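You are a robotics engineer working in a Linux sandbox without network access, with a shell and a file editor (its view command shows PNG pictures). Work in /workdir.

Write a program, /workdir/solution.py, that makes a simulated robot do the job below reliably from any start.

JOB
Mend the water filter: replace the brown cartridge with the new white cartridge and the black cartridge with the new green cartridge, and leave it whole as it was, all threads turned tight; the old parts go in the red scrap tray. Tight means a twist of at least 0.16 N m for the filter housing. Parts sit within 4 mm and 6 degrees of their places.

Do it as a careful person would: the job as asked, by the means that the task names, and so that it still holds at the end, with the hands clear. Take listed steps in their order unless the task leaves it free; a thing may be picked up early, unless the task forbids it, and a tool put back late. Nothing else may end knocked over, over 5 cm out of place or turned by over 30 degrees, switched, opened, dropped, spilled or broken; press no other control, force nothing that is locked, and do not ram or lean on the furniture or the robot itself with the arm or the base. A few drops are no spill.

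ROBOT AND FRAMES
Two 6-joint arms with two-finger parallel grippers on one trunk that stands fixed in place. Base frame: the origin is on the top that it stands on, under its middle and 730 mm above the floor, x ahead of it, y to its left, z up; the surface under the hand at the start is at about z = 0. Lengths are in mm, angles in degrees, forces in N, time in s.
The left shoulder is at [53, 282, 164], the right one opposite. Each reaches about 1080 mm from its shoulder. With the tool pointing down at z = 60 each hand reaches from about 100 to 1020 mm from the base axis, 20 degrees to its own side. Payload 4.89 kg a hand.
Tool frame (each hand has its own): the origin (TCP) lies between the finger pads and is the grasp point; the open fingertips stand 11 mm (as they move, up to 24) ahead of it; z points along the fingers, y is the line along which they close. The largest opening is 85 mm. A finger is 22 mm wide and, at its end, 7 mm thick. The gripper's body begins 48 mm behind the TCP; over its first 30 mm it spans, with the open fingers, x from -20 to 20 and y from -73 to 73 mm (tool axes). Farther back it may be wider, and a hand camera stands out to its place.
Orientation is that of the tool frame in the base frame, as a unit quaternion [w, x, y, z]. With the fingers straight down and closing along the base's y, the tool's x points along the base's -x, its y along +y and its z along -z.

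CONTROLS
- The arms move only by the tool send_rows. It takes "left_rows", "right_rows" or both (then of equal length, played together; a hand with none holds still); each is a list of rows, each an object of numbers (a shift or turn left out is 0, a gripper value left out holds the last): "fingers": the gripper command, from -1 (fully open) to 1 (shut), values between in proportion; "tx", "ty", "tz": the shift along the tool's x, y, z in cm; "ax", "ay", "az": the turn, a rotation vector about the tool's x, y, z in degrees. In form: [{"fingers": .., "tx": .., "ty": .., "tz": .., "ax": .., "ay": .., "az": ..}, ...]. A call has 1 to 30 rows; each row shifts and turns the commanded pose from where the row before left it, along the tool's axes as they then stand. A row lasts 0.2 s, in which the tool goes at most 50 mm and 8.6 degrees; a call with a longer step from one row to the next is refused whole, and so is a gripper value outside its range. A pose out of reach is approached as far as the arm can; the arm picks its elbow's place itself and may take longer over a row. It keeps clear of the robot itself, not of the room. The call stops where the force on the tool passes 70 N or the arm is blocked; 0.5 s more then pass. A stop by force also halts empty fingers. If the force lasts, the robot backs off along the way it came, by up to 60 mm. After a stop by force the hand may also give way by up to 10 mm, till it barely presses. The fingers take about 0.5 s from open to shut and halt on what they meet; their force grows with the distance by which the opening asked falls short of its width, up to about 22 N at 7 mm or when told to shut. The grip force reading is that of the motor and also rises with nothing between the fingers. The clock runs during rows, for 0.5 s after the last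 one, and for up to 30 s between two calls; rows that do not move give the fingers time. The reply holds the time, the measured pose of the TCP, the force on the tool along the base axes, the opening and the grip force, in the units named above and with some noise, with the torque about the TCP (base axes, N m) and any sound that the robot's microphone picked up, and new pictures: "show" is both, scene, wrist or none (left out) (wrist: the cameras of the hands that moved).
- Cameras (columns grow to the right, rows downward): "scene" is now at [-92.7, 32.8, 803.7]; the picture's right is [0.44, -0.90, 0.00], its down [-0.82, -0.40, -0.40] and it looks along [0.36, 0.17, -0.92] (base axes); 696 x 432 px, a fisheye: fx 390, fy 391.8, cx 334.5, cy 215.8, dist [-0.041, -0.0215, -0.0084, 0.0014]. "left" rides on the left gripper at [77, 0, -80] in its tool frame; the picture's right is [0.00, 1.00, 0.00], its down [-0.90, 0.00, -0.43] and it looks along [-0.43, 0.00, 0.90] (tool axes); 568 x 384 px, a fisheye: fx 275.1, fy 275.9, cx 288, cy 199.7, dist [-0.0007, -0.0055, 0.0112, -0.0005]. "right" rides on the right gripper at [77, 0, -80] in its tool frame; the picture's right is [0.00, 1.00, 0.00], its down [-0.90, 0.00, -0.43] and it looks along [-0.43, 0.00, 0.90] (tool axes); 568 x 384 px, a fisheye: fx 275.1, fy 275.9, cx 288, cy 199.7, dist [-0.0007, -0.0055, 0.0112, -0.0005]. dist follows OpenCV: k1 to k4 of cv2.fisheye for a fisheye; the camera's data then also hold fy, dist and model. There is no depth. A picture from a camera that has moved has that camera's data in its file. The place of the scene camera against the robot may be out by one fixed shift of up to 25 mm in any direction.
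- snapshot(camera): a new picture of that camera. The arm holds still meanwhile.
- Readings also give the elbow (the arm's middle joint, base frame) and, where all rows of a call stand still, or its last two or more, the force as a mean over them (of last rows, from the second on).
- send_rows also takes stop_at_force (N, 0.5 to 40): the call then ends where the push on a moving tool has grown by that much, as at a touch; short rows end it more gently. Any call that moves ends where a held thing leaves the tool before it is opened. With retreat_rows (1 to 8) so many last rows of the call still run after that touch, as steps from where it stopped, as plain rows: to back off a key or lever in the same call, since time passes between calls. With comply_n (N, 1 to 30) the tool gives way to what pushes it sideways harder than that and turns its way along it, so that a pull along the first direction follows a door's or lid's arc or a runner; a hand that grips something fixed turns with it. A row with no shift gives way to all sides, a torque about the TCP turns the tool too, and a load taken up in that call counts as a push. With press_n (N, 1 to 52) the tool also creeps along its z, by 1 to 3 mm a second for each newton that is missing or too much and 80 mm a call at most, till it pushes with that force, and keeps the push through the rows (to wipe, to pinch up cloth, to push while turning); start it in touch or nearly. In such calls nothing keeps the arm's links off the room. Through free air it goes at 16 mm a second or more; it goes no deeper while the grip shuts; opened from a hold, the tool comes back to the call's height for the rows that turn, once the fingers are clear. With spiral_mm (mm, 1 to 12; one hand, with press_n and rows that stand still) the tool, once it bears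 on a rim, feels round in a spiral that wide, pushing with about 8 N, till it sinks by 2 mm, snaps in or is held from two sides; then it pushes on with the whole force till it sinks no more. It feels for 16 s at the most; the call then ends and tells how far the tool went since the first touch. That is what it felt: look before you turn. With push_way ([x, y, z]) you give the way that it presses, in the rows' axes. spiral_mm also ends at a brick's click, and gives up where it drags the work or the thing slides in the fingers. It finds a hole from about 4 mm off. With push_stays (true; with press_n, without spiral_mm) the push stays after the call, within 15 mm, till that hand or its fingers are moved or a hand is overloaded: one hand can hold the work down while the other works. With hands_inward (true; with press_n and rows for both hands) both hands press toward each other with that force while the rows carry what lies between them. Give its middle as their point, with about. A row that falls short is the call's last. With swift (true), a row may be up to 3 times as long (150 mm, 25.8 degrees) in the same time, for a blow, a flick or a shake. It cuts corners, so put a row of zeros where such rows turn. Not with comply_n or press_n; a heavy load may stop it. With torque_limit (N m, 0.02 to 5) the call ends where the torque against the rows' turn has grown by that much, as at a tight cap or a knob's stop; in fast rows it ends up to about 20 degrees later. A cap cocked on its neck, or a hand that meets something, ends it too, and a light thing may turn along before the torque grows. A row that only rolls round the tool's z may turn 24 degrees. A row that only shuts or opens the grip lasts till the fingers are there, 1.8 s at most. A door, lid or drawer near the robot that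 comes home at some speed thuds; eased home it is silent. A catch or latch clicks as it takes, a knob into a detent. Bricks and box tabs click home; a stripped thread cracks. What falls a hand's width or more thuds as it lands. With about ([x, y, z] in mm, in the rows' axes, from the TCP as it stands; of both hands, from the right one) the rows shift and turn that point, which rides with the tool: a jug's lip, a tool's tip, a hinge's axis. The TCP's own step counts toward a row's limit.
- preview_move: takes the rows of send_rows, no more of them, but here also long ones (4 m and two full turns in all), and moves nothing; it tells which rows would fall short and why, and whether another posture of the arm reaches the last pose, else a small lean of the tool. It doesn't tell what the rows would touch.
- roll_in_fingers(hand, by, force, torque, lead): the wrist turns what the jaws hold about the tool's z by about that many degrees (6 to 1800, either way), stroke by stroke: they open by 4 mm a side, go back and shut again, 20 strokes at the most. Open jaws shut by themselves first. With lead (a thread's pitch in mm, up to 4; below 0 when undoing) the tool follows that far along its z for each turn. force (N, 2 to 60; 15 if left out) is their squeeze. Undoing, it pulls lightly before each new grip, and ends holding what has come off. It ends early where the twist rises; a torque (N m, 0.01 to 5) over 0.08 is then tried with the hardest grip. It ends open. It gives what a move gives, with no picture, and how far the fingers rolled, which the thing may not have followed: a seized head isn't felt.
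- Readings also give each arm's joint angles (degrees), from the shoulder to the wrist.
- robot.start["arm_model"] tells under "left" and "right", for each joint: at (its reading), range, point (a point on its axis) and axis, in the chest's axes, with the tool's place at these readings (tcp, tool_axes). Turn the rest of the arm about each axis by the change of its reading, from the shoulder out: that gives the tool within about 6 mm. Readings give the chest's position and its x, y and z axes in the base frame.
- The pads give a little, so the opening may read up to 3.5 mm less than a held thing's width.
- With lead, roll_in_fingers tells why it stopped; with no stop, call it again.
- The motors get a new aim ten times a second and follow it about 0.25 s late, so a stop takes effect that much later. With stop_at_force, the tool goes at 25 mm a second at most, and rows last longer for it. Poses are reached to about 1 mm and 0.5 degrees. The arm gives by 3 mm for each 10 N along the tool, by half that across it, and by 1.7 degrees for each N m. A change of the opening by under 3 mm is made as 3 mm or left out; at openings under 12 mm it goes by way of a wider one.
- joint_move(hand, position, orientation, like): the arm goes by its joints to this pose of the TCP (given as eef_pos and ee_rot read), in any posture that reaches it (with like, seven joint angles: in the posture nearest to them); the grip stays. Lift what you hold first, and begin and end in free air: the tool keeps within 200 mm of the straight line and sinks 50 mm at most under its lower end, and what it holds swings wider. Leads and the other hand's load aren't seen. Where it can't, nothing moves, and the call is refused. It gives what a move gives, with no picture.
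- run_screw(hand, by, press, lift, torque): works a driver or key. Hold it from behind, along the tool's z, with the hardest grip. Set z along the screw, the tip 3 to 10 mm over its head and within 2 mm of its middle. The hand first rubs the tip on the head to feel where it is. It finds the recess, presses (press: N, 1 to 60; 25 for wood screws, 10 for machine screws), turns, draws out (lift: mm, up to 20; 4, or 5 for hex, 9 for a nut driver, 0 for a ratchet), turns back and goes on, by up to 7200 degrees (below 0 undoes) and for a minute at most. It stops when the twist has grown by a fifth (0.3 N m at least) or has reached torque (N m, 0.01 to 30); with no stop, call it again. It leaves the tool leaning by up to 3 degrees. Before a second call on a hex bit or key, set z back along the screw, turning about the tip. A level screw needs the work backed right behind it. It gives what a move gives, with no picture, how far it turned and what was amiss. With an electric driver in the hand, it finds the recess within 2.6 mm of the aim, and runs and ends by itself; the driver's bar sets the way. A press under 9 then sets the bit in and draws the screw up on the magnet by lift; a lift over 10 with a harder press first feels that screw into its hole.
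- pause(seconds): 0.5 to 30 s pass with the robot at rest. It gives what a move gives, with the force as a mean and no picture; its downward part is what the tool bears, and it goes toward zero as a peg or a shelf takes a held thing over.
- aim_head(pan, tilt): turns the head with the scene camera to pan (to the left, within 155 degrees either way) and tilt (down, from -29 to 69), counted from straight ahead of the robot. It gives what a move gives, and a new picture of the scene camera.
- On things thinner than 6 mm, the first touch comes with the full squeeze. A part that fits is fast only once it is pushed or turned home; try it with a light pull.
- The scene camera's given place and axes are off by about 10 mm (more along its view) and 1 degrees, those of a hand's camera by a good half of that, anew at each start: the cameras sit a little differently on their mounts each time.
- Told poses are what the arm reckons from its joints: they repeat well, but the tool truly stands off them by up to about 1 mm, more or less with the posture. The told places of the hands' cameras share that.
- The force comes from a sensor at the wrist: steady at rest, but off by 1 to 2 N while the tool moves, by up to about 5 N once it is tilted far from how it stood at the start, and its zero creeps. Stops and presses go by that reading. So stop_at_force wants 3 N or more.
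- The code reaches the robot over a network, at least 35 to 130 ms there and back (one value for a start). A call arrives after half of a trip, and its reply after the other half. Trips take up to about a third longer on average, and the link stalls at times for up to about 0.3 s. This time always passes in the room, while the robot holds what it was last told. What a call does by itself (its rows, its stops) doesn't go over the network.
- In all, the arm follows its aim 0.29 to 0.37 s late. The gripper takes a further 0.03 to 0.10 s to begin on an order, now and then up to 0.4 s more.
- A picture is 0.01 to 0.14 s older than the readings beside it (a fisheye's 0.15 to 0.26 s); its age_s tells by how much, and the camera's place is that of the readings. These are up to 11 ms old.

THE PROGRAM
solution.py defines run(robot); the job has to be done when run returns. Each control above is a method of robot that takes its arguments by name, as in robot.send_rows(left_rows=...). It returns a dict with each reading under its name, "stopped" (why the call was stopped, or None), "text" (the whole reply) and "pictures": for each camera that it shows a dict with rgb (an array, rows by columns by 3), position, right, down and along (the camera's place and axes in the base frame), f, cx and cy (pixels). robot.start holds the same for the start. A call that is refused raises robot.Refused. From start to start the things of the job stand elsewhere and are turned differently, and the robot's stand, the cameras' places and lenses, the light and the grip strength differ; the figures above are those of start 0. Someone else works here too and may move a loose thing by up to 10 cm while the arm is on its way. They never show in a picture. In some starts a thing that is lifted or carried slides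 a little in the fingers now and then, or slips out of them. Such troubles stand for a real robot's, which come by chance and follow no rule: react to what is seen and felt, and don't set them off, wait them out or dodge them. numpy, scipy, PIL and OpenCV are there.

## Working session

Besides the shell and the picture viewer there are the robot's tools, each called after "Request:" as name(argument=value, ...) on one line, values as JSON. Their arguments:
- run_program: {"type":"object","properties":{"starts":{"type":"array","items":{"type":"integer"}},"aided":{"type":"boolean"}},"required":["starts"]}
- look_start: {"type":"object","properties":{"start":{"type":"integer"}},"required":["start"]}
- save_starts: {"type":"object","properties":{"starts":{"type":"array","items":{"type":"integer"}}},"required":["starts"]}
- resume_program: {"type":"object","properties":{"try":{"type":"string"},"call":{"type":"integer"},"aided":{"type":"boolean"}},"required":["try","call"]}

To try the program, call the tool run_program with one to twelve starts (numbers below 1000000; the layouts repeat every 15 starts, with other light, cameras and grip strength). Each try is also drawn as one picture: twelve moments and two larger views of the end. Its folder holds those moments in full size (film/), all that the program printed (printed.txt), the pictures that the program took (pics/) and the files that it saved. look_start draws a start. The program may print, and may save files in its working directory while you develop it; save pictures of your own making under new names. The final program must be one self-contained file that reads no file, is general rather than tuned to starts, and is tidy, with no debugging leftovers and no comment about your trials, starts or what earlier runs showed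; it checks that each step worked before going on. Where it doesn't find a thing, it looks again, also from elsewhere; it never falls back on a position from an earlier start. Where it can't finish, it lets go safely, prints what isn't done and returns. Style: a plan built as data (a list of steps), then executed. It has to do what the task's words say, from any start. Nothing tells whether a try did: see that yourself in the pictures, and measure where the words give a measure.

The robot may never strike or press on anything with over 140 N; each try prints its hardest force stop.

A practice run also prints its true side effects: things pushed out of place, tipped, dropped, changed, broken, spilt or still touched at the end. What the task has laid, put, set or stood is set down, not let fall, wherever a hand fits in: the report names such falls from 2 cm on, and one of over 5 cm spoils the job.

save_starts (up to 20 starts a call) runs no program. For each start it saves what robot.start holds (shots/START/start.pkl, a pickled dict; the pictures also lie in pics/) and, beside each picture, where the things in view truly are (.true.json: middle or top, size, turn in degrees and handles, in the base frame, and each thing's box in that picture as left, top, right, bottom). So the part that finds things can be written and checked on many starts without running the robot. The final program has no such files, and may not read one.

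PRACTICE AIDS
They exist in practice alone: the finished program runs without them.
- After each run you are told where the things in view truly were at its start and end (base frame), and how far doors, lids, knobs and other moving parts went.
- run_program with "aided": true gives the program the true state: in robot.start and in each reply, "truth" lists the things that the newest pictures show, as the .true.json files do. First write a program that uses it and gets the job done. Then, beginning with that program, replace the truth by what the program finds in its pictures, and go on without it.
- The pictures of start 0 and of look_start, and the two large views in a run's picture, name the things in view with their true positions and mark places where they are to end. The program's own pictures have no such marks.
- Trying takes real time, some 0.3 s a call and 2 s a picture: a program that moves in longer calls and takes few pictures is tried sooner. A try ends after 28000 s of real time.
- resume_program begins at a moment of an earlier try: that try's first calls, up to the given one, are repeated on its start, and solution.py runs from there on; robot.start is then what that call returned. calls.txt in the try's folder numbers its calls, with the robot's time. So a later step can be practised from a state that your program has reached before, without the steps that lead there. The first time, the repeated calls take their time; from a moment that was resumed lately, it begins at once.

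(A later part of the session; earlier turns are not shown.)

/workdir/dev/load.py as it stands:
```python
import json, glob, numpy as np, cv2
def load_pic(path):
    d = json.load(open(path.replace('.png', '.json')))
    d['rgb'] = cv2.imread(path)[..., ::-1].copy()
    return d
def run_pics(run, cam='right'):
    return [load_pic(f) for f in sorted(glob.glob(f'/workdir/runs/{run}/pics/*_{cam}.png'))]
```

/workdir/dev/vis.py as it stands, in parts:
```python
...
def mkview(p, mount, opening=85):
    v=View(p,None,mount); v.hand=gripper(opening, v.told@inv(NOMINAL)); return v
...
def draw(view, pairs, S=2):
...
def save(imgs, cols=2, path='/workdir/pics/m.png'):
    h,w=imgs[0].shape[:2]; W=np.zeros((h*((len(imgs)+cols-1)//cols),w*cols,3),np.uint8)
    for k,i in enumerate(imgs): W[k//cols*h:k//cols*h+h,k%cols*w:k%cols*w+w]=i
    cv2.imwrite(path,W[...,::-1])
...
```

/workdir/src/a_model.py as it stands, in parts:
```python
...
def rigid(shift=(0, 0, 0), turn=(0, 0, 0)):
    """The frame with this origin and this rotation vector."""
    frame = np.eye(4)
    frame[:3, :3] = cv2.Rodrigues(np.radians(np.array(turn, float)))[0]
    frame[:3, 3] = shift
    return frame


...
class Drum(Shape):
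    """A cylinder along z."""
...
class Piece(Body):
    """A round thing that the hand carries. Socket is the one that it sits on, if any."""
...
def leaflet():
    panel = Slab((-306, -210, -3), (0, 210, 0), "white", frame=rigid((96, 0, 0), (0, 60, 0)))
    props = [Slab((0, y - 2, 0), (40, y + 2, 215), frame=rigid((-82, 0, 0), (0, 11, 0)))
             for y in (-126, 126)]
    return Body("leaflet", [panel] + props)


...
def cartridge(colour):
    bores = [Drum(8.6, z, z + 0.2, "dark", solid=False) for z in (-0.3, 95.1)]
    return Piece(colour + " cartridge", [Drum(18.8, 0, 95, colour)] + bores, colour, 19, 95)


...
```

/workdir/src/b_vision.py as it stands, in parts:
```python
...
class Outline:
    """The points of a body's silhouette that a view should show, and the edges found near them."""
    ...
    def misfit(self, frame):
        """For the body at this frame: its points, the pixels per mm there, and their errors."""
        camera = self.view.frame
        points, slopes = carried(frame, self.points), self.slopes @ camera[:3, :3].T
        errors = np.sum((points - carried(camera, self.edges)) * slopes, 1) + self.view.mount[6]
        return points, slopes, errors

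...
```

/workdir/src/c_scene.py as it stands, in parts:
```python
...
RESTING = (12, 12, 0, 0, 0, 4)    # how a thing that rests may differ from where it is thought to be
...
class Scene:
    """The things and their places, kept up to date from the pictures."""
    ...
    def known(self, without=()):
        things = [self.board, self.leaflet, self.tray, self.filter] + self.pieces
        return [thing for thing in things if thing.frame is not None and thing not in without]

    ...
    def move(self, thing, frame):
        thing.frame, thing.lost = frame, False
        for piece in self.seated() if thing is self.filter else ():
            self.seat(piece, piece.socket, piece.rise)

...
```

```bash
cd /workdir && cut -c1-230 runs/009_start0/log.txt | sed -e 's/np.float64//g' | head -220
```

```text
===== move the left arm out of the way t 0.0 cpu 0
> t5.6 9  [400.  -59.9 430.3  -0.1  14.7] F [ 1.3 -0.4 -0.9] T 0.010 w 85.0  
===== survey the table t 5.6 cpu 0
FIND filter leaflet
  TRAVEL [400. -60. 430.   0.  15.]
    > t7.0 3  [400.1 -59.9 430.5  -0.   15.1] F [ 1.  -0.1 -0.8] T 0.020 w 85.0  
  > t8.3 2 {'show': 'wrist'} [400.1 -59.9 430.5  -0.   15.1] F [ 1.1  0.1 -0.7] T 0.020 w 85.0  
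  search View filter -> True cpu 1.2
  search View leaflet -> True cpu 0.7
TRAVEL [470.5 106.5 240.  -90.    0. ]
  > t14.1 15  [469.9 106.7 239.5 -89.8  -0.1] F [-0.5 -0.4  0.1] T 0.020 w 85.0  
> t15.2 2 {'show': 'wrist'} [469.9 106.7 239.6 -89.7   0. ] F [-0.5 -0.2  0. ] T 0.020 w 85.0  
TRAVEL [400.5  36.5 240.    0.    0. ]
  > t18.7 14  [400.3  36.7 239.9   0.1  -0.3] F [-0.2  0.2  0.7] T 0.000 w 85.0  
> t19.9 2 {'show': 'wrist'} [400.4  36.7 239.8  -0.   -0.2] F [-0.1  0.3  0.7] T 0.000 w 85.0  
TRAVEL [470.5 -33.5 240.   90.    0. ]
  > t23.4 14  [470.1 -33.4 239.7  89.8  -0.1] F [-1.1  0.1  0.6] T 0.010 w 85.0  
> t24.5 2 {'show': 'wrist'} [470.1 -33.4 239.7  89.7  -0.1] F [-1.1  0.2  0.6] T 0.010 w 85.0  
TRAVEL [540.2  30.4 240.  175.    0. ]
  > t28.1 14  [ 539.1   30.6  240.1 -185.    -0.2] F [-0.1  0.3 -0.2] T -0.010 w 85.0  
> t29.4 2 {'show': 'wrist'} [ 539.1   30.5  240.1 -185.2   -0.2] F [ 0.   0.5 -0.2] T 0.000 w 85.0  
calibrate list -> True cpu 0.7
FIND leaflet scrap tray board white cartridge green cartridge
  TRAVEL [400. -60. 430.   0.  15.]
    > t36.1 26  [399.8 -60.3 429.6   0.   15.3] F [ 0.9  0.9 -0.7] T 0.070 w 85.0  
  > t37.2 2 {'show': 'wrist'} [399.9 -60.3 429.5   0.1  15.3] F [ 1.1  1.  -0.7] T 0.060 w 85.0  
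  search View leaflet -> True cpu 0.6
  search View scrap tray -> True cpu 0.4
  search View board -> True cpu 1.3
  search View white cartridge -> True cpu 0.7
  search View green cartridge -> True cpu 0.6
mount [-0.5, 4.65, -0.56, -0.02, 0.06, -0.1, -0.34] {'brown': 0, 'black': 1} [('board', array([475.1,  55.7,   0. ])), ('leaflet', array([191.8, 129.8,   0. ])), ('scrap tray', array([474.5, 371.2,  12. ])), ('filter', array([475.
===== unscrew the housing of the brown cartridge t 37.2 cpu 7
TAKE_KNOB housing 1 -110.0
  FIND
  APPROACH housing 1 [ 475.2  -54.8  180.5 -110.     0. ] 43.0
    > t41.9 1  [399.9 -60.3 429.5   0.1  14.8] F [ 0.7  0.3 -0.8] T 0.030 w 63.3  
    TRAVEL [ 475.2  -54.8  235.5 -110.     0. ]
      > t46.0 17  [ 474.9  -54.8  235.3 -109.8   -0. ] F [0.5 0.  0.7] T 0.000 w 63.3  
    > t47.2 2 {'show': 'wrist'} [ 474.9  -54.8  235.4 -109.7   -0. ] F [0.2 0.2 0.8] T 0.010 w 63.3  
    track filter True n213 s0.90 [475.2  35.   12. ] d [ 0.1 -0.2  0. ] err [ 0.2 -0. ] tilt 0 yaw 90.0 yaw 0.0
    track white cartridge False n29 s0.32 [261.8 -63.3  47.5] d [0. 0. 0.] err [-330.2  267.7  -12.5] tilt 0 lean 0.0 rise 0.0
    search View white cartridge -> True cpu 3.0
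    confirm housing 1 True n95 s0.85 [475.2 -54.9 111.5] d [-0.   0.1  0.5] err [0.2 0.1 0.5] tilt 0 lean 0.0 rise 0.5
    > t51.3 1  [ 474.9  -54.8  235.4 -109.7   -0. ] F [0.4 0.1 0.6] T 0.010 w 63.3  
    > t52.3 1  [ 474.7  -54.8  236.2 -110.2   -0. ] F [0.  0.  0.9] T 0.010 w 63.3  
    > t53.2 1  [ 475.8  -54.7  236.3 -110.2   -0. ] F [-1.  -0.6  0.1] T 0.000 w 63.3  
    > t54.3 1  [ 475.1  -55.1  236.1 -109.7    0.4] F [-0.2  0.1 -0.2] T 0.010 w 63.3  
    > t57.2 10 {'stop_at_force': 4.0} [ 475.4  -54.8  180.9 -109.7    0.4] F [0.  0.1 1.1] T 0.010 w 63.3  
    > t58.3 2 {'show': 'wrist'} [ 475.4  -54.8  181.1 -109.7    0.4] F [ 0.1 -0.1  1. ] T 0.010 w 63.3  
    track filter True n203 s0.83 [475.1  34.7  12. ] d [-0.1 -0.3  0. ] err [ 0.1 -0.3] tilt 0 yaw 90.0 yaw 0.1
    confirm housing 1 True n119 s0.81 [475.2 -55.3 111.1] d [-0.1 -0.  -0.4] err [ 0.2 -0.3  0.1] tilt 0 lean 0.0 rise 0.1
    > t59.5 1  [ 475.9  -55.9  180.2 -109.7    0.4] F [-1.2  0.3  0.7] T 0.010 w 63.3  
    > t60.4 1  [ 474.6  -55.3  181.5 -110.2   -0.4] F [-0.1  0.8  0.2] T 0.000 w 63.3  
    > t61.3 1  [ 475.8  -54.9  180.2 -110.2   -0. ] F [-0.1  0.4  0.5] T 0.000 w 63.3  
    > t62.2 1  [ 474.5  -55.2  180.1 -109.7   -0. ] F [0.1 1.  0.4] T 0.000 w 63.3  
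  GRIP housing 1 43.0
    > t64.0 1  [ 475.   -55.4  180.6 -109.7   -0. ] F [-0.2 -0.4  0.1] T -0.020 w 42.3  
> t68.6 19  [ 474.7  -54.9  183.7 -189.8   -0.1] F [ 0.5  0.5 -2.4] T -0.040 w 42.3  
RELEASE
  > t69.7 1  [ 474.7  -54.8  183.7 -189.8   -0.1] F [-0.1 -0.1 -0.1] T -0.010 w 62.3  
TAKE_KNOB housing 1 -110.0
  > t73.2 14  [ 474.9  -55.1  184.1 -109.6   -0.1] F [-0.3 -0.8  0.5] T 0.000 w 62.3  
  > t74.3 2 {'show': 'wrist'} [ 474.8  -55.1  184.1 -109.5   -0.1] F [-0.3 -0.5  0.5] T 0.000 w 62.3  
  track filter True n201 s0.73 [475.   34.5  12. ] d [-0.1 -0.1  0. ] err [ 0.1 -0.5] tilt 0 yaw 90.0 yaw -0.0
  confirm housing 1 True n119 s0.83 [475.1 -55.3 114.1] d [0.  0.2 3. ] err [ 0.1 -0.3  0.1] tilt 0 lean 0.0 rise 3.1
  > t75.5 1  [ 474.8  -55.1  184.1 -109.5   -0.1] F [-0.4 -0.7  0.2] T 0.000 w 62.3  
  > t76.4 1  [ 475.   -55.2  183.1 -110.3    0.2] F [ 0.1 -0.2  0. ] T 0.000 w 62.3  
  > t77.3 1  [ 474.8  -55.4  184.2 -109.8    0.2] F [-0.5 -0.5 -0.3] T 0.000 w 62.3  
  > t78.3 1  [ 474.8  -55.   183.  -110.4   -0.2] F [-0.5  0.  -0.6] T 0.000 w 62.3  
  GRIP housing 1 43.0
    > t80.3 1  [ 475.   -55.1  183.4 -110.4   -0.2] F [-0.2 -0.3 -0.3] T -0.010 w 42.7  
> t84.8 19  [ 474.8  -55.2  186.7 -189.8   -0.2] F [-1.4  2.1 -2.8] T -0.030 w 42.7  
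RELEASE
  > t85.9 1  [ 475.1  -56.   187.8 -190.3    0. ] F [-0.8  0.   0.1] T -0.010 w 63.3  
TAKE_KNOB housing 1 -110.0
  > t89.5 14  [ 475.2  -55.9  187.5 -110.4   -0.2] F [ 0.2 -0.4  1.1] T 0.000 w 63.3  
  > t90.6 2 {'show': 'wrist'} [ 475.2  -55.8  187.5 -110.1   -0.2] F [-0.1 -0.1  1.2] T 0.010 w 63.3  
  track filter True n202 s0.69 [475.2  34.5  12. ] d [ 0.1 -0.   0. ] err [ 0.2 -0.5] tilt 0 yaw 90.0 yaw 0.0
  confirm housing 1 True n118 s0.83 [475.2 -55.2 117.5] d [-0.   0.3  3.4] err [ 0.2 -0.2 -0.5] tilt 0 lean 0.0 rise 6.5
  > t91.7 1  [ 475.2  -55.8  187.5 -110.1   -0.2] F [ 0.2 -0.2  1.2] T 0.000 w 63.3  
  > t92.7 1  [ 474.9  -54.9  187.5 -110.1   -0.2] F [ 0.2 -0.5  0.9] T 0.000 w 62.6  
  > t93.6 1  [ 475.6  -54.6  186.2 -110.1    0.1] F [ 0.1 -0.3  0.1] T 0.000 w 62.6  
  > t94.5 1  [ 475.3  -55.9  187.4 -109.6    0.2] F [-0.7  0.3  0.4] T -0.010 w 62.6  
  GRIP housing 1 43.0
    > t96.3 1  [ 475.   -55.6  187.7 -109.6    0.2] F [-0.7  0.6  0.1] T 0.020 w 42.3  
> t100.8 19  [ 475.1  -55.6  190.7 -189.8   -0.1] F [ 0.   0.1 -0.7] T 0.010 w 42.3  
PULLS_FREE
  > t101.9 2  [ 475.2  -55.6  190.9 -189.9   -0.1] F [-0.1  0.3 -0.6] T 0.000 w 42.3  
  > t104.3 8 {'stop_at_force': 3} [ 474.7  -55.8  198.9 -189.9   -0.1] F [-0.3  0.4 -1.4] T -0.010 w 42.3  
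  > t105.4 2  [ 474.8  -55.8  198.9 -189.9   -0.1] F [ 0.   0.3 -1.6] T -0.010 w 42.3  
===== stand that housing on the board t 105.4 cpu 11
LIFT housing 1
  > t109.1 15  [ 474.9  -56.2  311.7 -189.9   -0.1] F [-0.2  0.4 -1.1] T -0.010 w 42.3  
  > t110.2 2 {'show': 'wrist'} [ 474.9  -56.1  311.6 -189.9   -0.1] F [-0.3  0.4 -1.2] T -0.010 w 42.3  
  track_held housing 1 True n91 s0.91 [474.7 -55.5 240.3] d [-0.4  0.  -1.1] err [-0.3  0.5 -0.7] tilt 0 lean 0.6 rise 6.5
  track filter True n217 s0.84 [475.5  35.1  12. ] d [0.3 0.5 0. ] err [0.5 0.1] tilt 0 yaw 90.0 yaw 0.0
BRING housing 1 method
  FIND
  SET_DOWN housing 1 Goal
    TRAVEL [ 543.3 -261.2  166.3  165.     0.1]
      > t114.8 16  [ 544.2 -261.5  167.8 -194.6    0.1] F [ 0.2  0.1 -0.1] T 0.020 w 42.3  
    > t115.7 1 {'stop_at_force': 4.0} [ 544.1 -261.5  167.9 -194.6    0.1] F [ 0.3 -0.1  0.4] T 0.010 w 42.3  
    > t116.9 2 {'show': 'wrist'} [ 544.1 -261.5  167.9 -194.6    0.1] F [ 0.1 -0.1 -0.1] T 0.020 w 42.3  
    track_held housing 1 True n92 s0.89 [ 544.2 -261.6   97. ] d [ 0.1 -0.   0.4] err [ 0.2 -0.6  0. ] tilt 0 lean 0.2 rise 6.5
    track filter True n95 s0.61 [472.6  40.2  12. ] d [-2.9  5.1  0. ] err [-2.2  5.2] tilt 0 yaw 90.0 yaw -0.3
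    > t118.0 1  [ 544.2 -261.5  167.6 -194.6    0.1] F [ 0.2  0.1 -0.1] T 0.020 w 42.3  
    > t118.9 1  [ 543.7 -261.   165.  -195.2   -0.2] F [ 0.   0.  -0.3] T 0.010 w 42.3  
    > t119.8 1  [ 542.9 -261.5  165.8 -195.2    0.1] F [ 0.2  0.  -0.7] T 0.010 w 42.3  
    > t120.8 1  [ 543.7 -260.9  166.3 -194.6    0.2] F [-0.5  0.3 -0.5] T 0.010 w 42.3  
    > t121.7 1 {'stop_at_force': 4.0} [ 543.8 -260.8  162.1 -194.7    0.2] F [-0.4  0.6 -0.2] T 0.020 w 42.3  
    > t122.8 2 {'show': 'wrist'} [ 543.8 -260.8  162.  -194.7    0.2] F [-0.2  0.5 -0.3] T 0.010 w 42.3  
    track_held housing 1 True n91 s0.90 [ 544.  -260.8   91.5] d [-0.   0.   0.4] err [ 0.   0.2 -0.5] tilt 0 lean 0.1 rise 6.5
    track filter True n90 s0.63 [472.5  40.6  12. ] d [-0.2  0.5  0. ] err [-2.4  5.6] tilt 0 yaw 90.0 yaw -0.3
    > t123.9 1  [ 543.8 -260.8  162.  -194.7    0.2] F [-0.1  0.7 -0.1] T 0.020 w 42.3  
    > t124.8 1  [ 542.7 -261.4  161.5 -195.2   -0.2] F [-0.8 -0.2 -0.5] T 0.020 w 42.3  
    > t125.7 1  [ 542.7 -261.4  161.  -195.2    0.2] F [ 0.   0.  -0.7] T 0.020 w 42.3  
    > t126.7 1  [ 543.9 -260.9  161.8 -194.7    0.2] F [ 0.1 -0.4 -0.6] T 0.010 w 42.3  
    > t128.2 4 {'stop_at_force': 4.0} [ 543.5 -260.9  150.8 -194.7    0.2] F [-0.6  0.2 -0.7] T 0.020 w 42.3  
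    > t130.5 10 {'stop_at_force': 4.0} [ 543.5 -261.   145.1 -194.7    0.2] F [-0.4  0.2  0.8] T 0.020 w 42.3 stopped in row 9 (right hand): the force on the tool changed by as much as was asked; the commanded pose now l 
    RELEASE
      > t131.7 1  [ 543.5 -261.   145.1 -194.7    0.2] F [-0.3  0.3  0.2] T 0.020 w 62.3  
    > t133.4 5  [ 543.6 -260.8  200.3 -194.7    0.2] F [-0.2 -0.1 -0.2] T -0.010 w 62.3  
  > t134.5 2 {'show': 'wrist'} [ 543.6 -260.9  200.2 -194.7    0.2] F [-0.2  0.  -0.3] T -0.010 w 62.3  
  track filter True n114 s0.74 [473.6  34.9  12. ] d [ 1.2 -5.8  0. ] err [-1.3 -0.1] tilt 0 yaw 90.0 yaw -0.3
  confirm housing 1 True n95 s0.92 [ 544.1 -260.8   75. ] d [-0.  0.  0.] err [0.1 0.2 0. ] tilt 0 lean 0.0 rise 6.5
===== put the brown cartridge in the scrap tray t 134.5 cpu 12
BRING brown cartridge method
  FIND
  best_grasp brown cartridge Goal -> ([473.2 -55.1 127.  135.  -15. ], 38) cpu 2.1
  APPROACH brown cartridge [473.2 -55.1 127.  135.  -15. ] 38
    > t138.0 1  [ 543.6 -260.9  200.2 -194.7    0.2] F [-0.1  0.  -0.1] T -0.020 w 58.4  
    TRAVEL [473.2 -55.1 182.  135.  -15. ]
      > t140.5 9  [ 472.9  -55.4  181.7 -224.9  -14.9] F [ 0.6  0.  -0.2] T 0.050 w 58.4  
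    > t141.6 2 {'show': 'wrist'} [ 472.9  -55.4  181.6 -225.   -15. ] F [ 0.8  0.  -0.2] T 0.060 w 58.4  
    track filter True n178 s0.73 [475.2  34.8  12. ] d [ 1.6 -0.1  0. ] err [ 0.1 -0.2] tilt 0 yaw 90.0 yaw 0.1
    confirm brown cartridge True n114 s0.76 [473.5 -53.6  94.6] d [-1.9  1.6 -0.9] err [-1.5  1.4 -1.4] tilt 0 lean 0.0 rise -0.9
    > t142.8 1  [ 473.3  -53.7  181.  -225.   -15. ] F [ 0.6  0.4 -0.7] T 0.060 w 58.4  
    > t145.7 10 {'stop_at_force': 4.0} [ 473.3  -53.3  126.2 -225.   -15. ] F [ 0.4  0.1 -0.3] T 0.070 w 58.4  
    > t146.8 2 {'show': 'wrist'} [ 473.2  -53.3  126.2 -225.   -15. ] F [ 0.4  0.2 -0.3] T 0.080 w 58.4  
    track filter True n153 s0.67 [475.   34.2  12. ] d [-0.2 -0.6  0. ] err [-0.1 -0.8] tilt 0 yaw 90.0 yaw 0.3
    confirm brown cartridge True n108 s0.75 [473.  -53.2  95.7] d [-2.4  2.6  1.1] err [-2.   1.8 -0.3] tilt 0 lean 0.0 rise 0.2
    > t148.0 1  [ 472.3  -53.5  127.1 -225.   -15. ] F [ 0.1  0.2 -0.4] T 0.060 w 58.4  
    > t148.9 1  [ 473.   -53.1  127.3 -225.   -15. ] F [ 0.2  0.3 -0.3] T 0.050 w 58.4  
  GRIP brown cartridge 38
    > t150.7 1  [ 473.1  -53.1  127.5 -225.   -15. ] F [-0.3  0.3 -0.1] T 0.040 w 37.4  
  LIFT brown cartridge
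    > t152.6 6  [ 473.1  -52.4  172.9 -225.   -15. ] F [ 0.7  0.2 -2.2] T 0.060 w 37.4  
    > t153.7 2 {'show': 'wrist'} [ 473.2  -52.4  172.8 -225.   -15. ] F [ 0.7  0.  -1.9] T 0.050 w 37.4  
    track_held brown cartridge True n90 s0.88 [472.9 -52.3 140.9] d [-0.3  0.2 -0.1] err [-2.1  1.7 -0.1] tilt 0 lean 3.3 rise 0.2
    track filter True n154 s0.67 [475.  34.  12.] d [ 0.  -0.2  0. ] err [-0. -1.] tilt 0 yaw 90.0 yaw 0.1
  SET_DOWN brown cartridge Goal
    TRAVEL [464.3 348.7 115.3 135.  -18.3]
      > t161.8 30  [ 462.9  349.3  133.1 -224.6  -18.2] F [ 0.2  0.1 -1.1] T 0.060 w 37.4  
      > t162.8 1  [ 463.1  349.3  114.4 -224.6  -18.2] F [-0.7 -0.4 -0.7] T 0.030 w 37.4  
    > t163.7 1 {'stop_at_force': 4.0} [ 463.   349.2  114.5 -224.6  -18.2] F [-0.7 -0.2 -0.9] T 0.020 w 37.4  
    > t164.8 2 {'show': 'wrist'} [ 463.   349.2  114.4 -224.6  -18.2] F [-0.6 -0.4 -0.9] T 0.030 w 37.4  
    track_held brown cartridge True n90 s0.77 [461.2 350.4  82.8] d [-0.1 -0.1  0.2] err [-1.8  2.4  0.8] tilt 3 lean 0.2 rise 0.2
    track scrap tray True n89 s0.76 [474.9 370.7  12. ] d [-1.1  6.7  0. ] err [-0.1  0.7] tilt 0 yaw -0.0
    > t165.9 1  [ 461.9  355.8  114.3 -224.6  -18.2] F [ 0.5 -0.4 -0.5] T 0.050 w 37.4  
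    > t166.8 1  [ 463.3  355.3  114.9 -225.1  -18.2] F [-0.1 -0.8 -1.3] T 0.020 w 37.4  
    > t168.5 5 {'stop_at_force': 4.0} [ 463.2  355.7   99.6 -225.1  -18.2] F [ 0.6  0.5 -1.1] T 0.090 w 37.4  
    > t170.5 10 {'stop_at_force': 4.0} [ 463.1  355.6   96.5 -225.1  -18.2] F [ 0.8 -0.2  0.9] T 0.070 w 37.4 stopped in row 7 (right hand): the force on the tool changed by as much as was asked; the commanded pose now l 
    RELEASE
      > t171.7 1  [ 463.1  355.6   96.4 -225.1  -18.2] F [ 0.7 -0.1  0.1] T 0.080 w 57.7  
    > t173.4 5  [ 463.1  355.5  151.7 -225.1  -18.2] F [-0.7 -0.2 -0.3] T 0.010 w 57.7  
  > t174.5 2 {'show': 'wrist'} [ 463.1  355.6  151.6 -225.1  -18.2] F [-0.7 -0.2 -0.2] T 0.010 w 57.7  
  confirm brown cartridge True n145 s0.80 [460.7 357.2  63.5] d [ 0. -0.  0.] err [-0.3  1.2 -0.5] tilt 0 lean 0.0 rise 0.2
===== fit the white cartridge t 174.5 cpu 17
BRING white cartridge function
  FIND
  !! best_grasp Unfinished there is no room to take the white cartridge and set it down
!! bring Unfinished there is no room to take the white cartridge and set it down
LET_GO_SAFELY
  RELEASE
    > t175.8 1  [ 463.1  355.5  151.6 -225.1  -18.2] F [-0.9 -0.2 -0.3] T 0.000 w 77.7  
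  > t178.3 10  [ 462.9  354.7  280.3 -225.3  -18.1] F [-0.2 -0.2 -0.9] T 0.030 w 77.7  ['right hand out of reach, approached as far as the arm can: row 9 (row 9: joint 3 at its end (1 is at the shoulder); short by 6.0 mm and 0.0 d
END cpu 17
```

View /workdir/runs/009_start0/film.png

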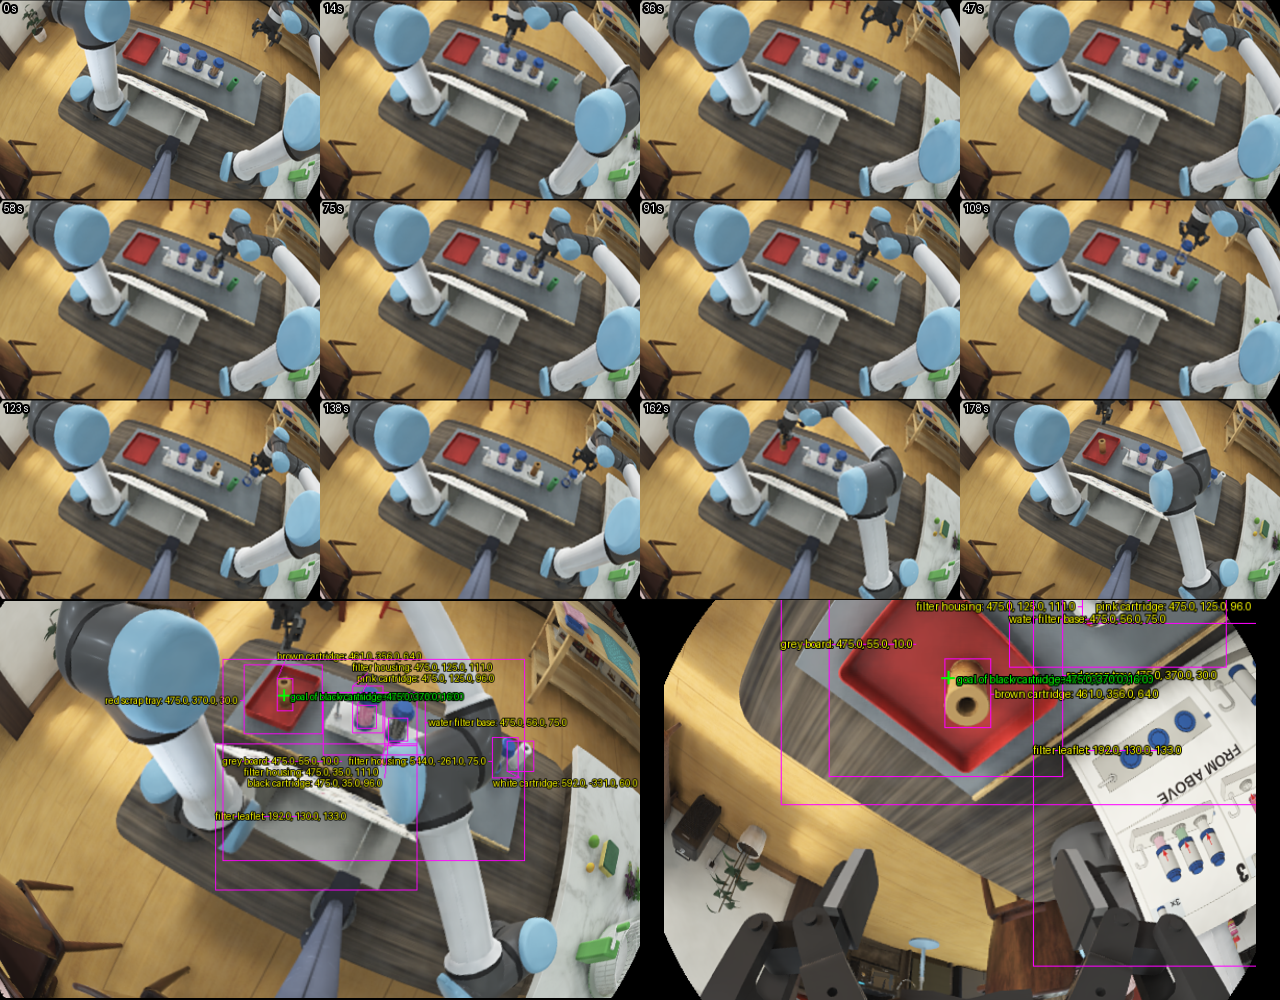

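```bash
cd /workdir && tail -c 900 runs/009_start0/log.txt; ls runs/009_start0/pics | grep right.png | tr '\n' ' '; cat runs/008_start0/printed.txt | cut -c1-250 | head -5; cd dev; cat > t1.py <<'E'
from vis import *
P=run_pics('009_start0'); sc=Scene(); sc.mount[:]=[-0.5, 4.65, -0.56, -0.02, 0.06, -0.1, -0.34]; sc.spreads=RESTING
sc.move(sc.filter,rigid((475,35,12))); sc.leaflet.frame=rigid((192,130,0),(0,0,-2))
w=cartridge('white'); w.frame=rigid((261.8,-63.3,0))
a=draw(mkview(P[6],sc.mount),[(w,sc.known())],2)
sc.housings[0].socket=None; sc.housings[0].frame=None
b=cartridge('brown'); b.frame=rigid((475,-55,48))
n=len(P)
ims=[a]+[draw(mkview(P[k],sc.mount,58),[(b,sc.known())],2) for k in (n-5,n-4)]
b.frame=rigid((475,-54,93.5)); ims.append(draw(mkview(P[n-3],sc.mount,37),[(b,sc.known())],2))
save([cv2.resize(i,None,fx=.75,fy=.75,interpolation=cv2.INTER_AREA) for i in ims],2)
E
python3 t1.py
```

```text
 
  > t174.5 2 {'show': 'wrist'} [ 463.1  355.6  151.6 -225.1  -18.2] F [-0.7 -0.2 -0.2] T 0.010 w 57.7  
  confirm brown cartridge True n145 s0.80 [460.7 357.2  63.5] d [ 0. -0.  0.] err [-0.3  1.2 -0.5] tilt 0 lean 0.0 rise 0.2
===== fit the white cartridge t 174.5 cpu 17
BRING white cartridge function
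  FIND
  !! best_grasp Unfinished there is no room to take the white cartridge and set it down
!! bring Unfinished there is no room to take the white cartridge and set it down
LET_GO_SAFELY
  RELEASE
    > t175.8 1  [ 463.1  355.5  151.6 -225.1  -18.2] F [-0.9 -0.2 -0.3] T 0.000 w 77.7  
  > t178.3 10  [ 462.9  354.7  280.3 -225.3  -18.1] F [-0.2 -0.2 -0.9] T 0.030 w 77.7  ['right hand out of reach, approached as far as the arm can: row 9 (row 9: joint 3 at its end (1 is at the shoulder); short by 6.0 mm and 0.0 degrees)', 'the right upper arm leant on something, up to 10 N']
END cpu 17
000_right.png 005_right.png 008_right.png 010_right.png 013_right.png 016_right.png 019_right.png 023_right.png 031_right.png 043_right.png 054_right.png 069_right.png 073_right.png 079_right.png 090_right.png 094_right.png 098_right.png 103_right.png 109_right.png 117_right.png  t 2.5 [429.6, 268.0, 630.1] [ 0.  -0.3  0. ] F [-0.4, -0.7, -0.3] T [0.11, -0.04, 0.0] w 85.0 0.0  
A t 6.2 [529.9, -5.2, 379.6] [ 0.2 25.   0.2] F [1.6, -0.1, -1.9] T [0.01, 0.3, 0.04] w 85.0 0.0  
E t 8.4 [520.3, 34.8, 229.9] [ 0.2 50.1  0.3] F [0.7, 1.8, -3.1] T [-0.15, 0.37, 0.29] w 85.0 0.0  
F t 11.1 [474.5, 34.8, 230.6] [-0.1  0.   0. ] F [-0.2, 0.7, -0.4] T [-0.1, -0.04, 0.0] w 85.0 0.2  
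D t 14.6 [475.5, 54.5, 259.8] [ -0.1  -0.1 -79.9] F [0.4, 0.1, -0.6] T [-0.02, 0.04, 0.0] w 85.0 0.1  
```

View /workdir/pics/m.png

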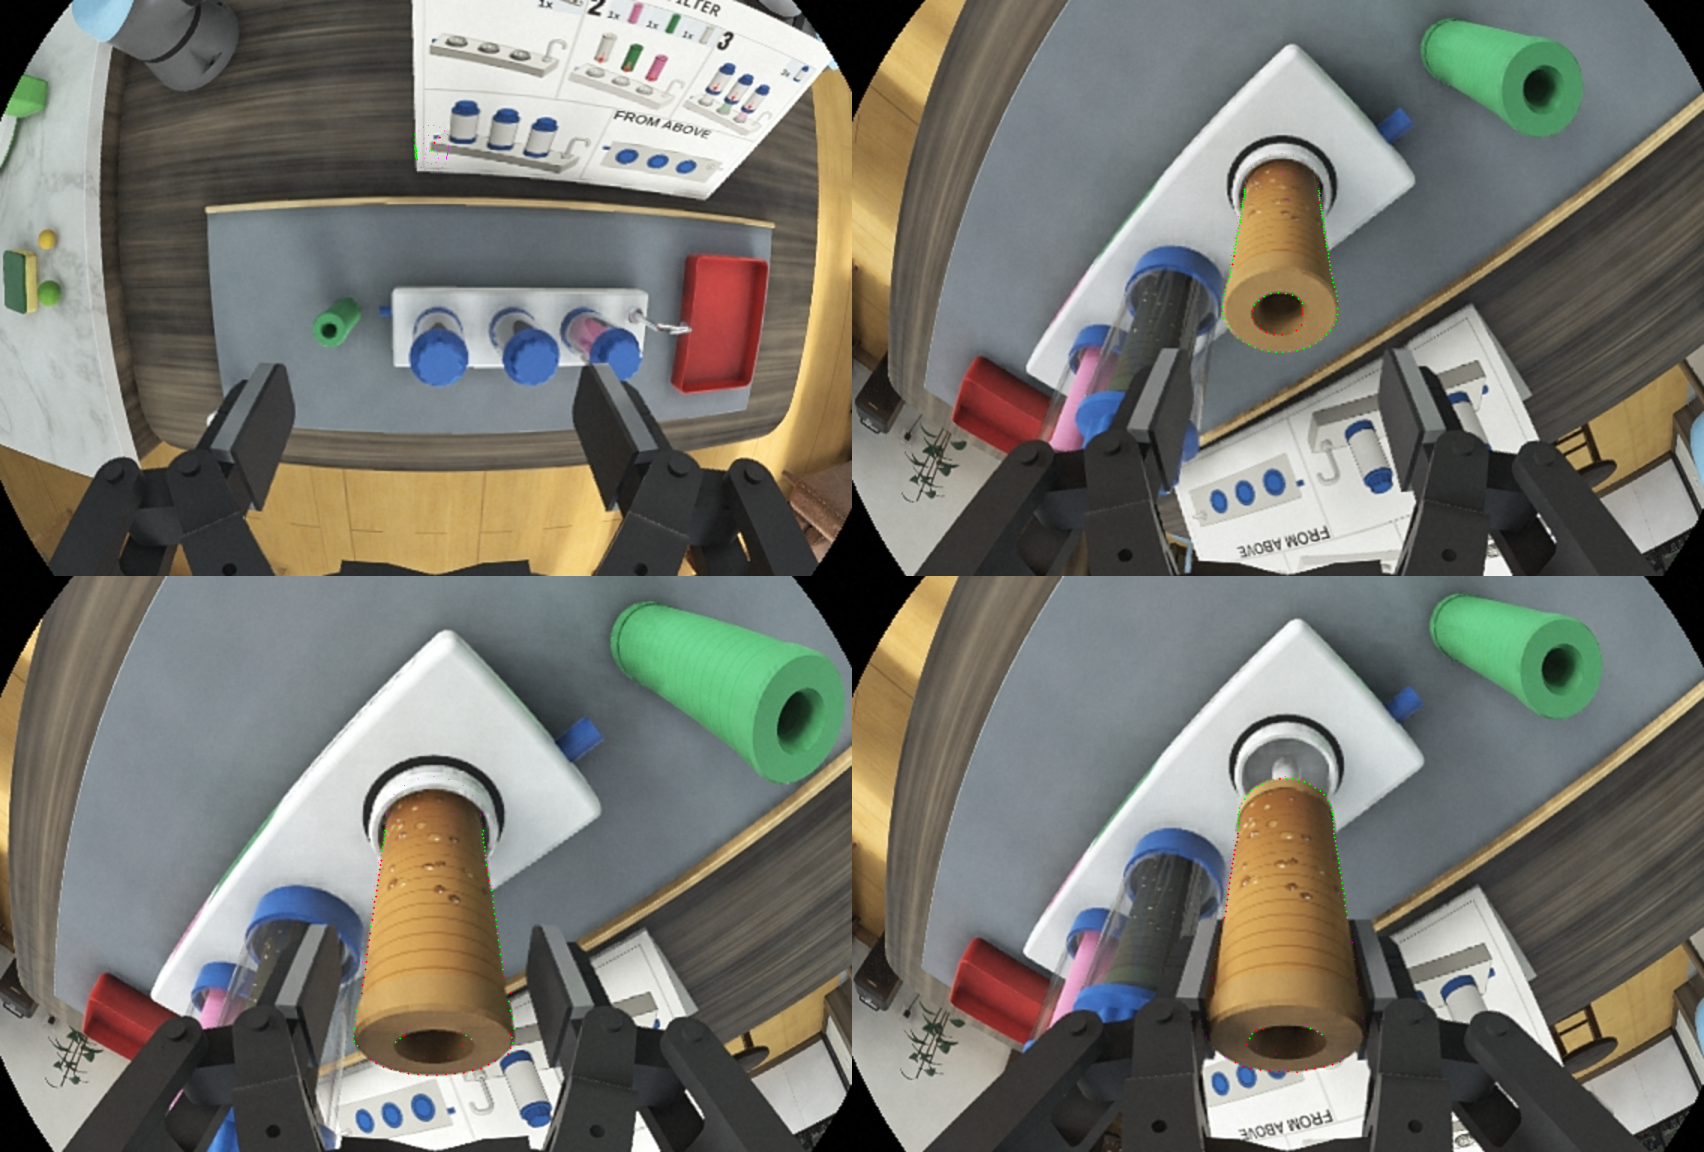

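```bash
cd /workdir/dev; cat > t1.py <<'E'
from vis import *
P=run_pics('009_start0'); sc=Scene(); sc.mount[:]=[-0.5, 4.65, -0.56, -0.02, 0.06, -0.1, -0.34]; sc.spreads=RESTING
n=len(P)
for k,pos,col in ((n-5,(475,-55,48),'brown'),(n-4,(475,-55,48),'brown'),(n-4,(461,-173,12),'green'),(n-5,(461,-173,12),'green')):
    v=mkview(P[k],sc.mount,58); b=Piece('x',[Drum(18.8,0,95,col)],col,19,95); b.frame=rigid(pos)
    ol=Outline(v,b,[],5); p,sl,e=ol.misfit(b.frame); mm=-e/norm(sl,axis=1); z=ol.points[:,2]
    print(col,'top',np.percentile(mm[z>94.9],[10,50,90]),'bottom',np.median(mm[z<.1]) if (z<.1).any() else '')
    print('  ',' '.join('%.0f:%.1f'%(q,18.8+mm[abs(z-q)<.01].mean()) for q in np.unique(z.round(3)) if (abs(z-q)<.01).sum()==2))
im=cv2.resize(P[n-4]['rgb'][0:130,400:568],None,fx=7,fy=7,interpolation=cv2.INTER_CUBIC); save([im],1)
E
python3 t1.py
```

```text
brown top [0.31 0.49 0.63] bottom -0.9713651365988911
   1:19.3 4:19.0 6:19.1 9:19.0 11:18.7 14:18.7 16:18.4 19:18.4 21:18.3 24:18.1 26:18.4 29:18.5 31:18.3 34:18.2 36:18.1 39:18.3 41:18.5 44:18.3 46:18.1 49:18.2 51:18.2 54:18.2 56:18.3 59:18.2 61:18.1 64:18.2 66:18.4 69:18.2 71:18.3 74:18.2 76:18.3 79:18.5 81:18.4 84:18.7 86:19.1 89:19.1 91:19.1 94:19.1
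brown top [0.05 0.87 1.04] bottom -1.4125061486070147
   1:19.0 4:19.2 6:19.0 9:18.8 11:18.8 14:18.7 16:18.5 19:18.4 21:18.2 24:18.4 26:18.2 29:18.3 31:18.2 34:18.1 36:17.9 39:18.1 41:18.1 44:18.0 46:18.2 49:18.3 51:18.2 54:18.2 56:18.2 59:18.2 61:18.3 64:18.2 66:18.2 69:18.3 71:18.2 74:18.3 76:18.2 79:18.2 84:18.8 86:18.6 89:18.8 91:19.0 94:19.0
green top [0.34 0.58 0.83] bottom -0.1706175017922822
   1:19.0 4:19.0 6:19.0 9:19.0 11:19.0 14:18.8 16:18.5 19:18.3 21:18.3 24:18.2 26:18.3 29:18.3 31:18.3 34:18.2 36:18.3 39:18.3 41:18.4 44:18.3 46:18.4 49:18.3 51:18.3 54:18.3 56:18.3 59:18.3 61:18.3 64:18.3 66:18.3 69:18.3 71:18.3 74:18.3 76:18.3 79:18.3
green top [0.21 0.54 0.59] bottom -0.004407119102282029
   1:18.7 4:18.9 7:18.9 10:18.8 12:18.9 15:18.9 18:18.7 20:18.6 23:18.4 26:18.4 28:18.4 31:18.4 34:18.4 37:18.3 39:18.4 42:18.4 45:18.4 48:18.4 50:18.4 53:18.4 56:18.3 58:18.3 61:18.3 64:18.4 66:18.4 69:18.4 72:18.3 75:18.4 77:18.4 80:18.5 83:18.8 86:18.9 88:19.1 91:19.2 94:19.2
```

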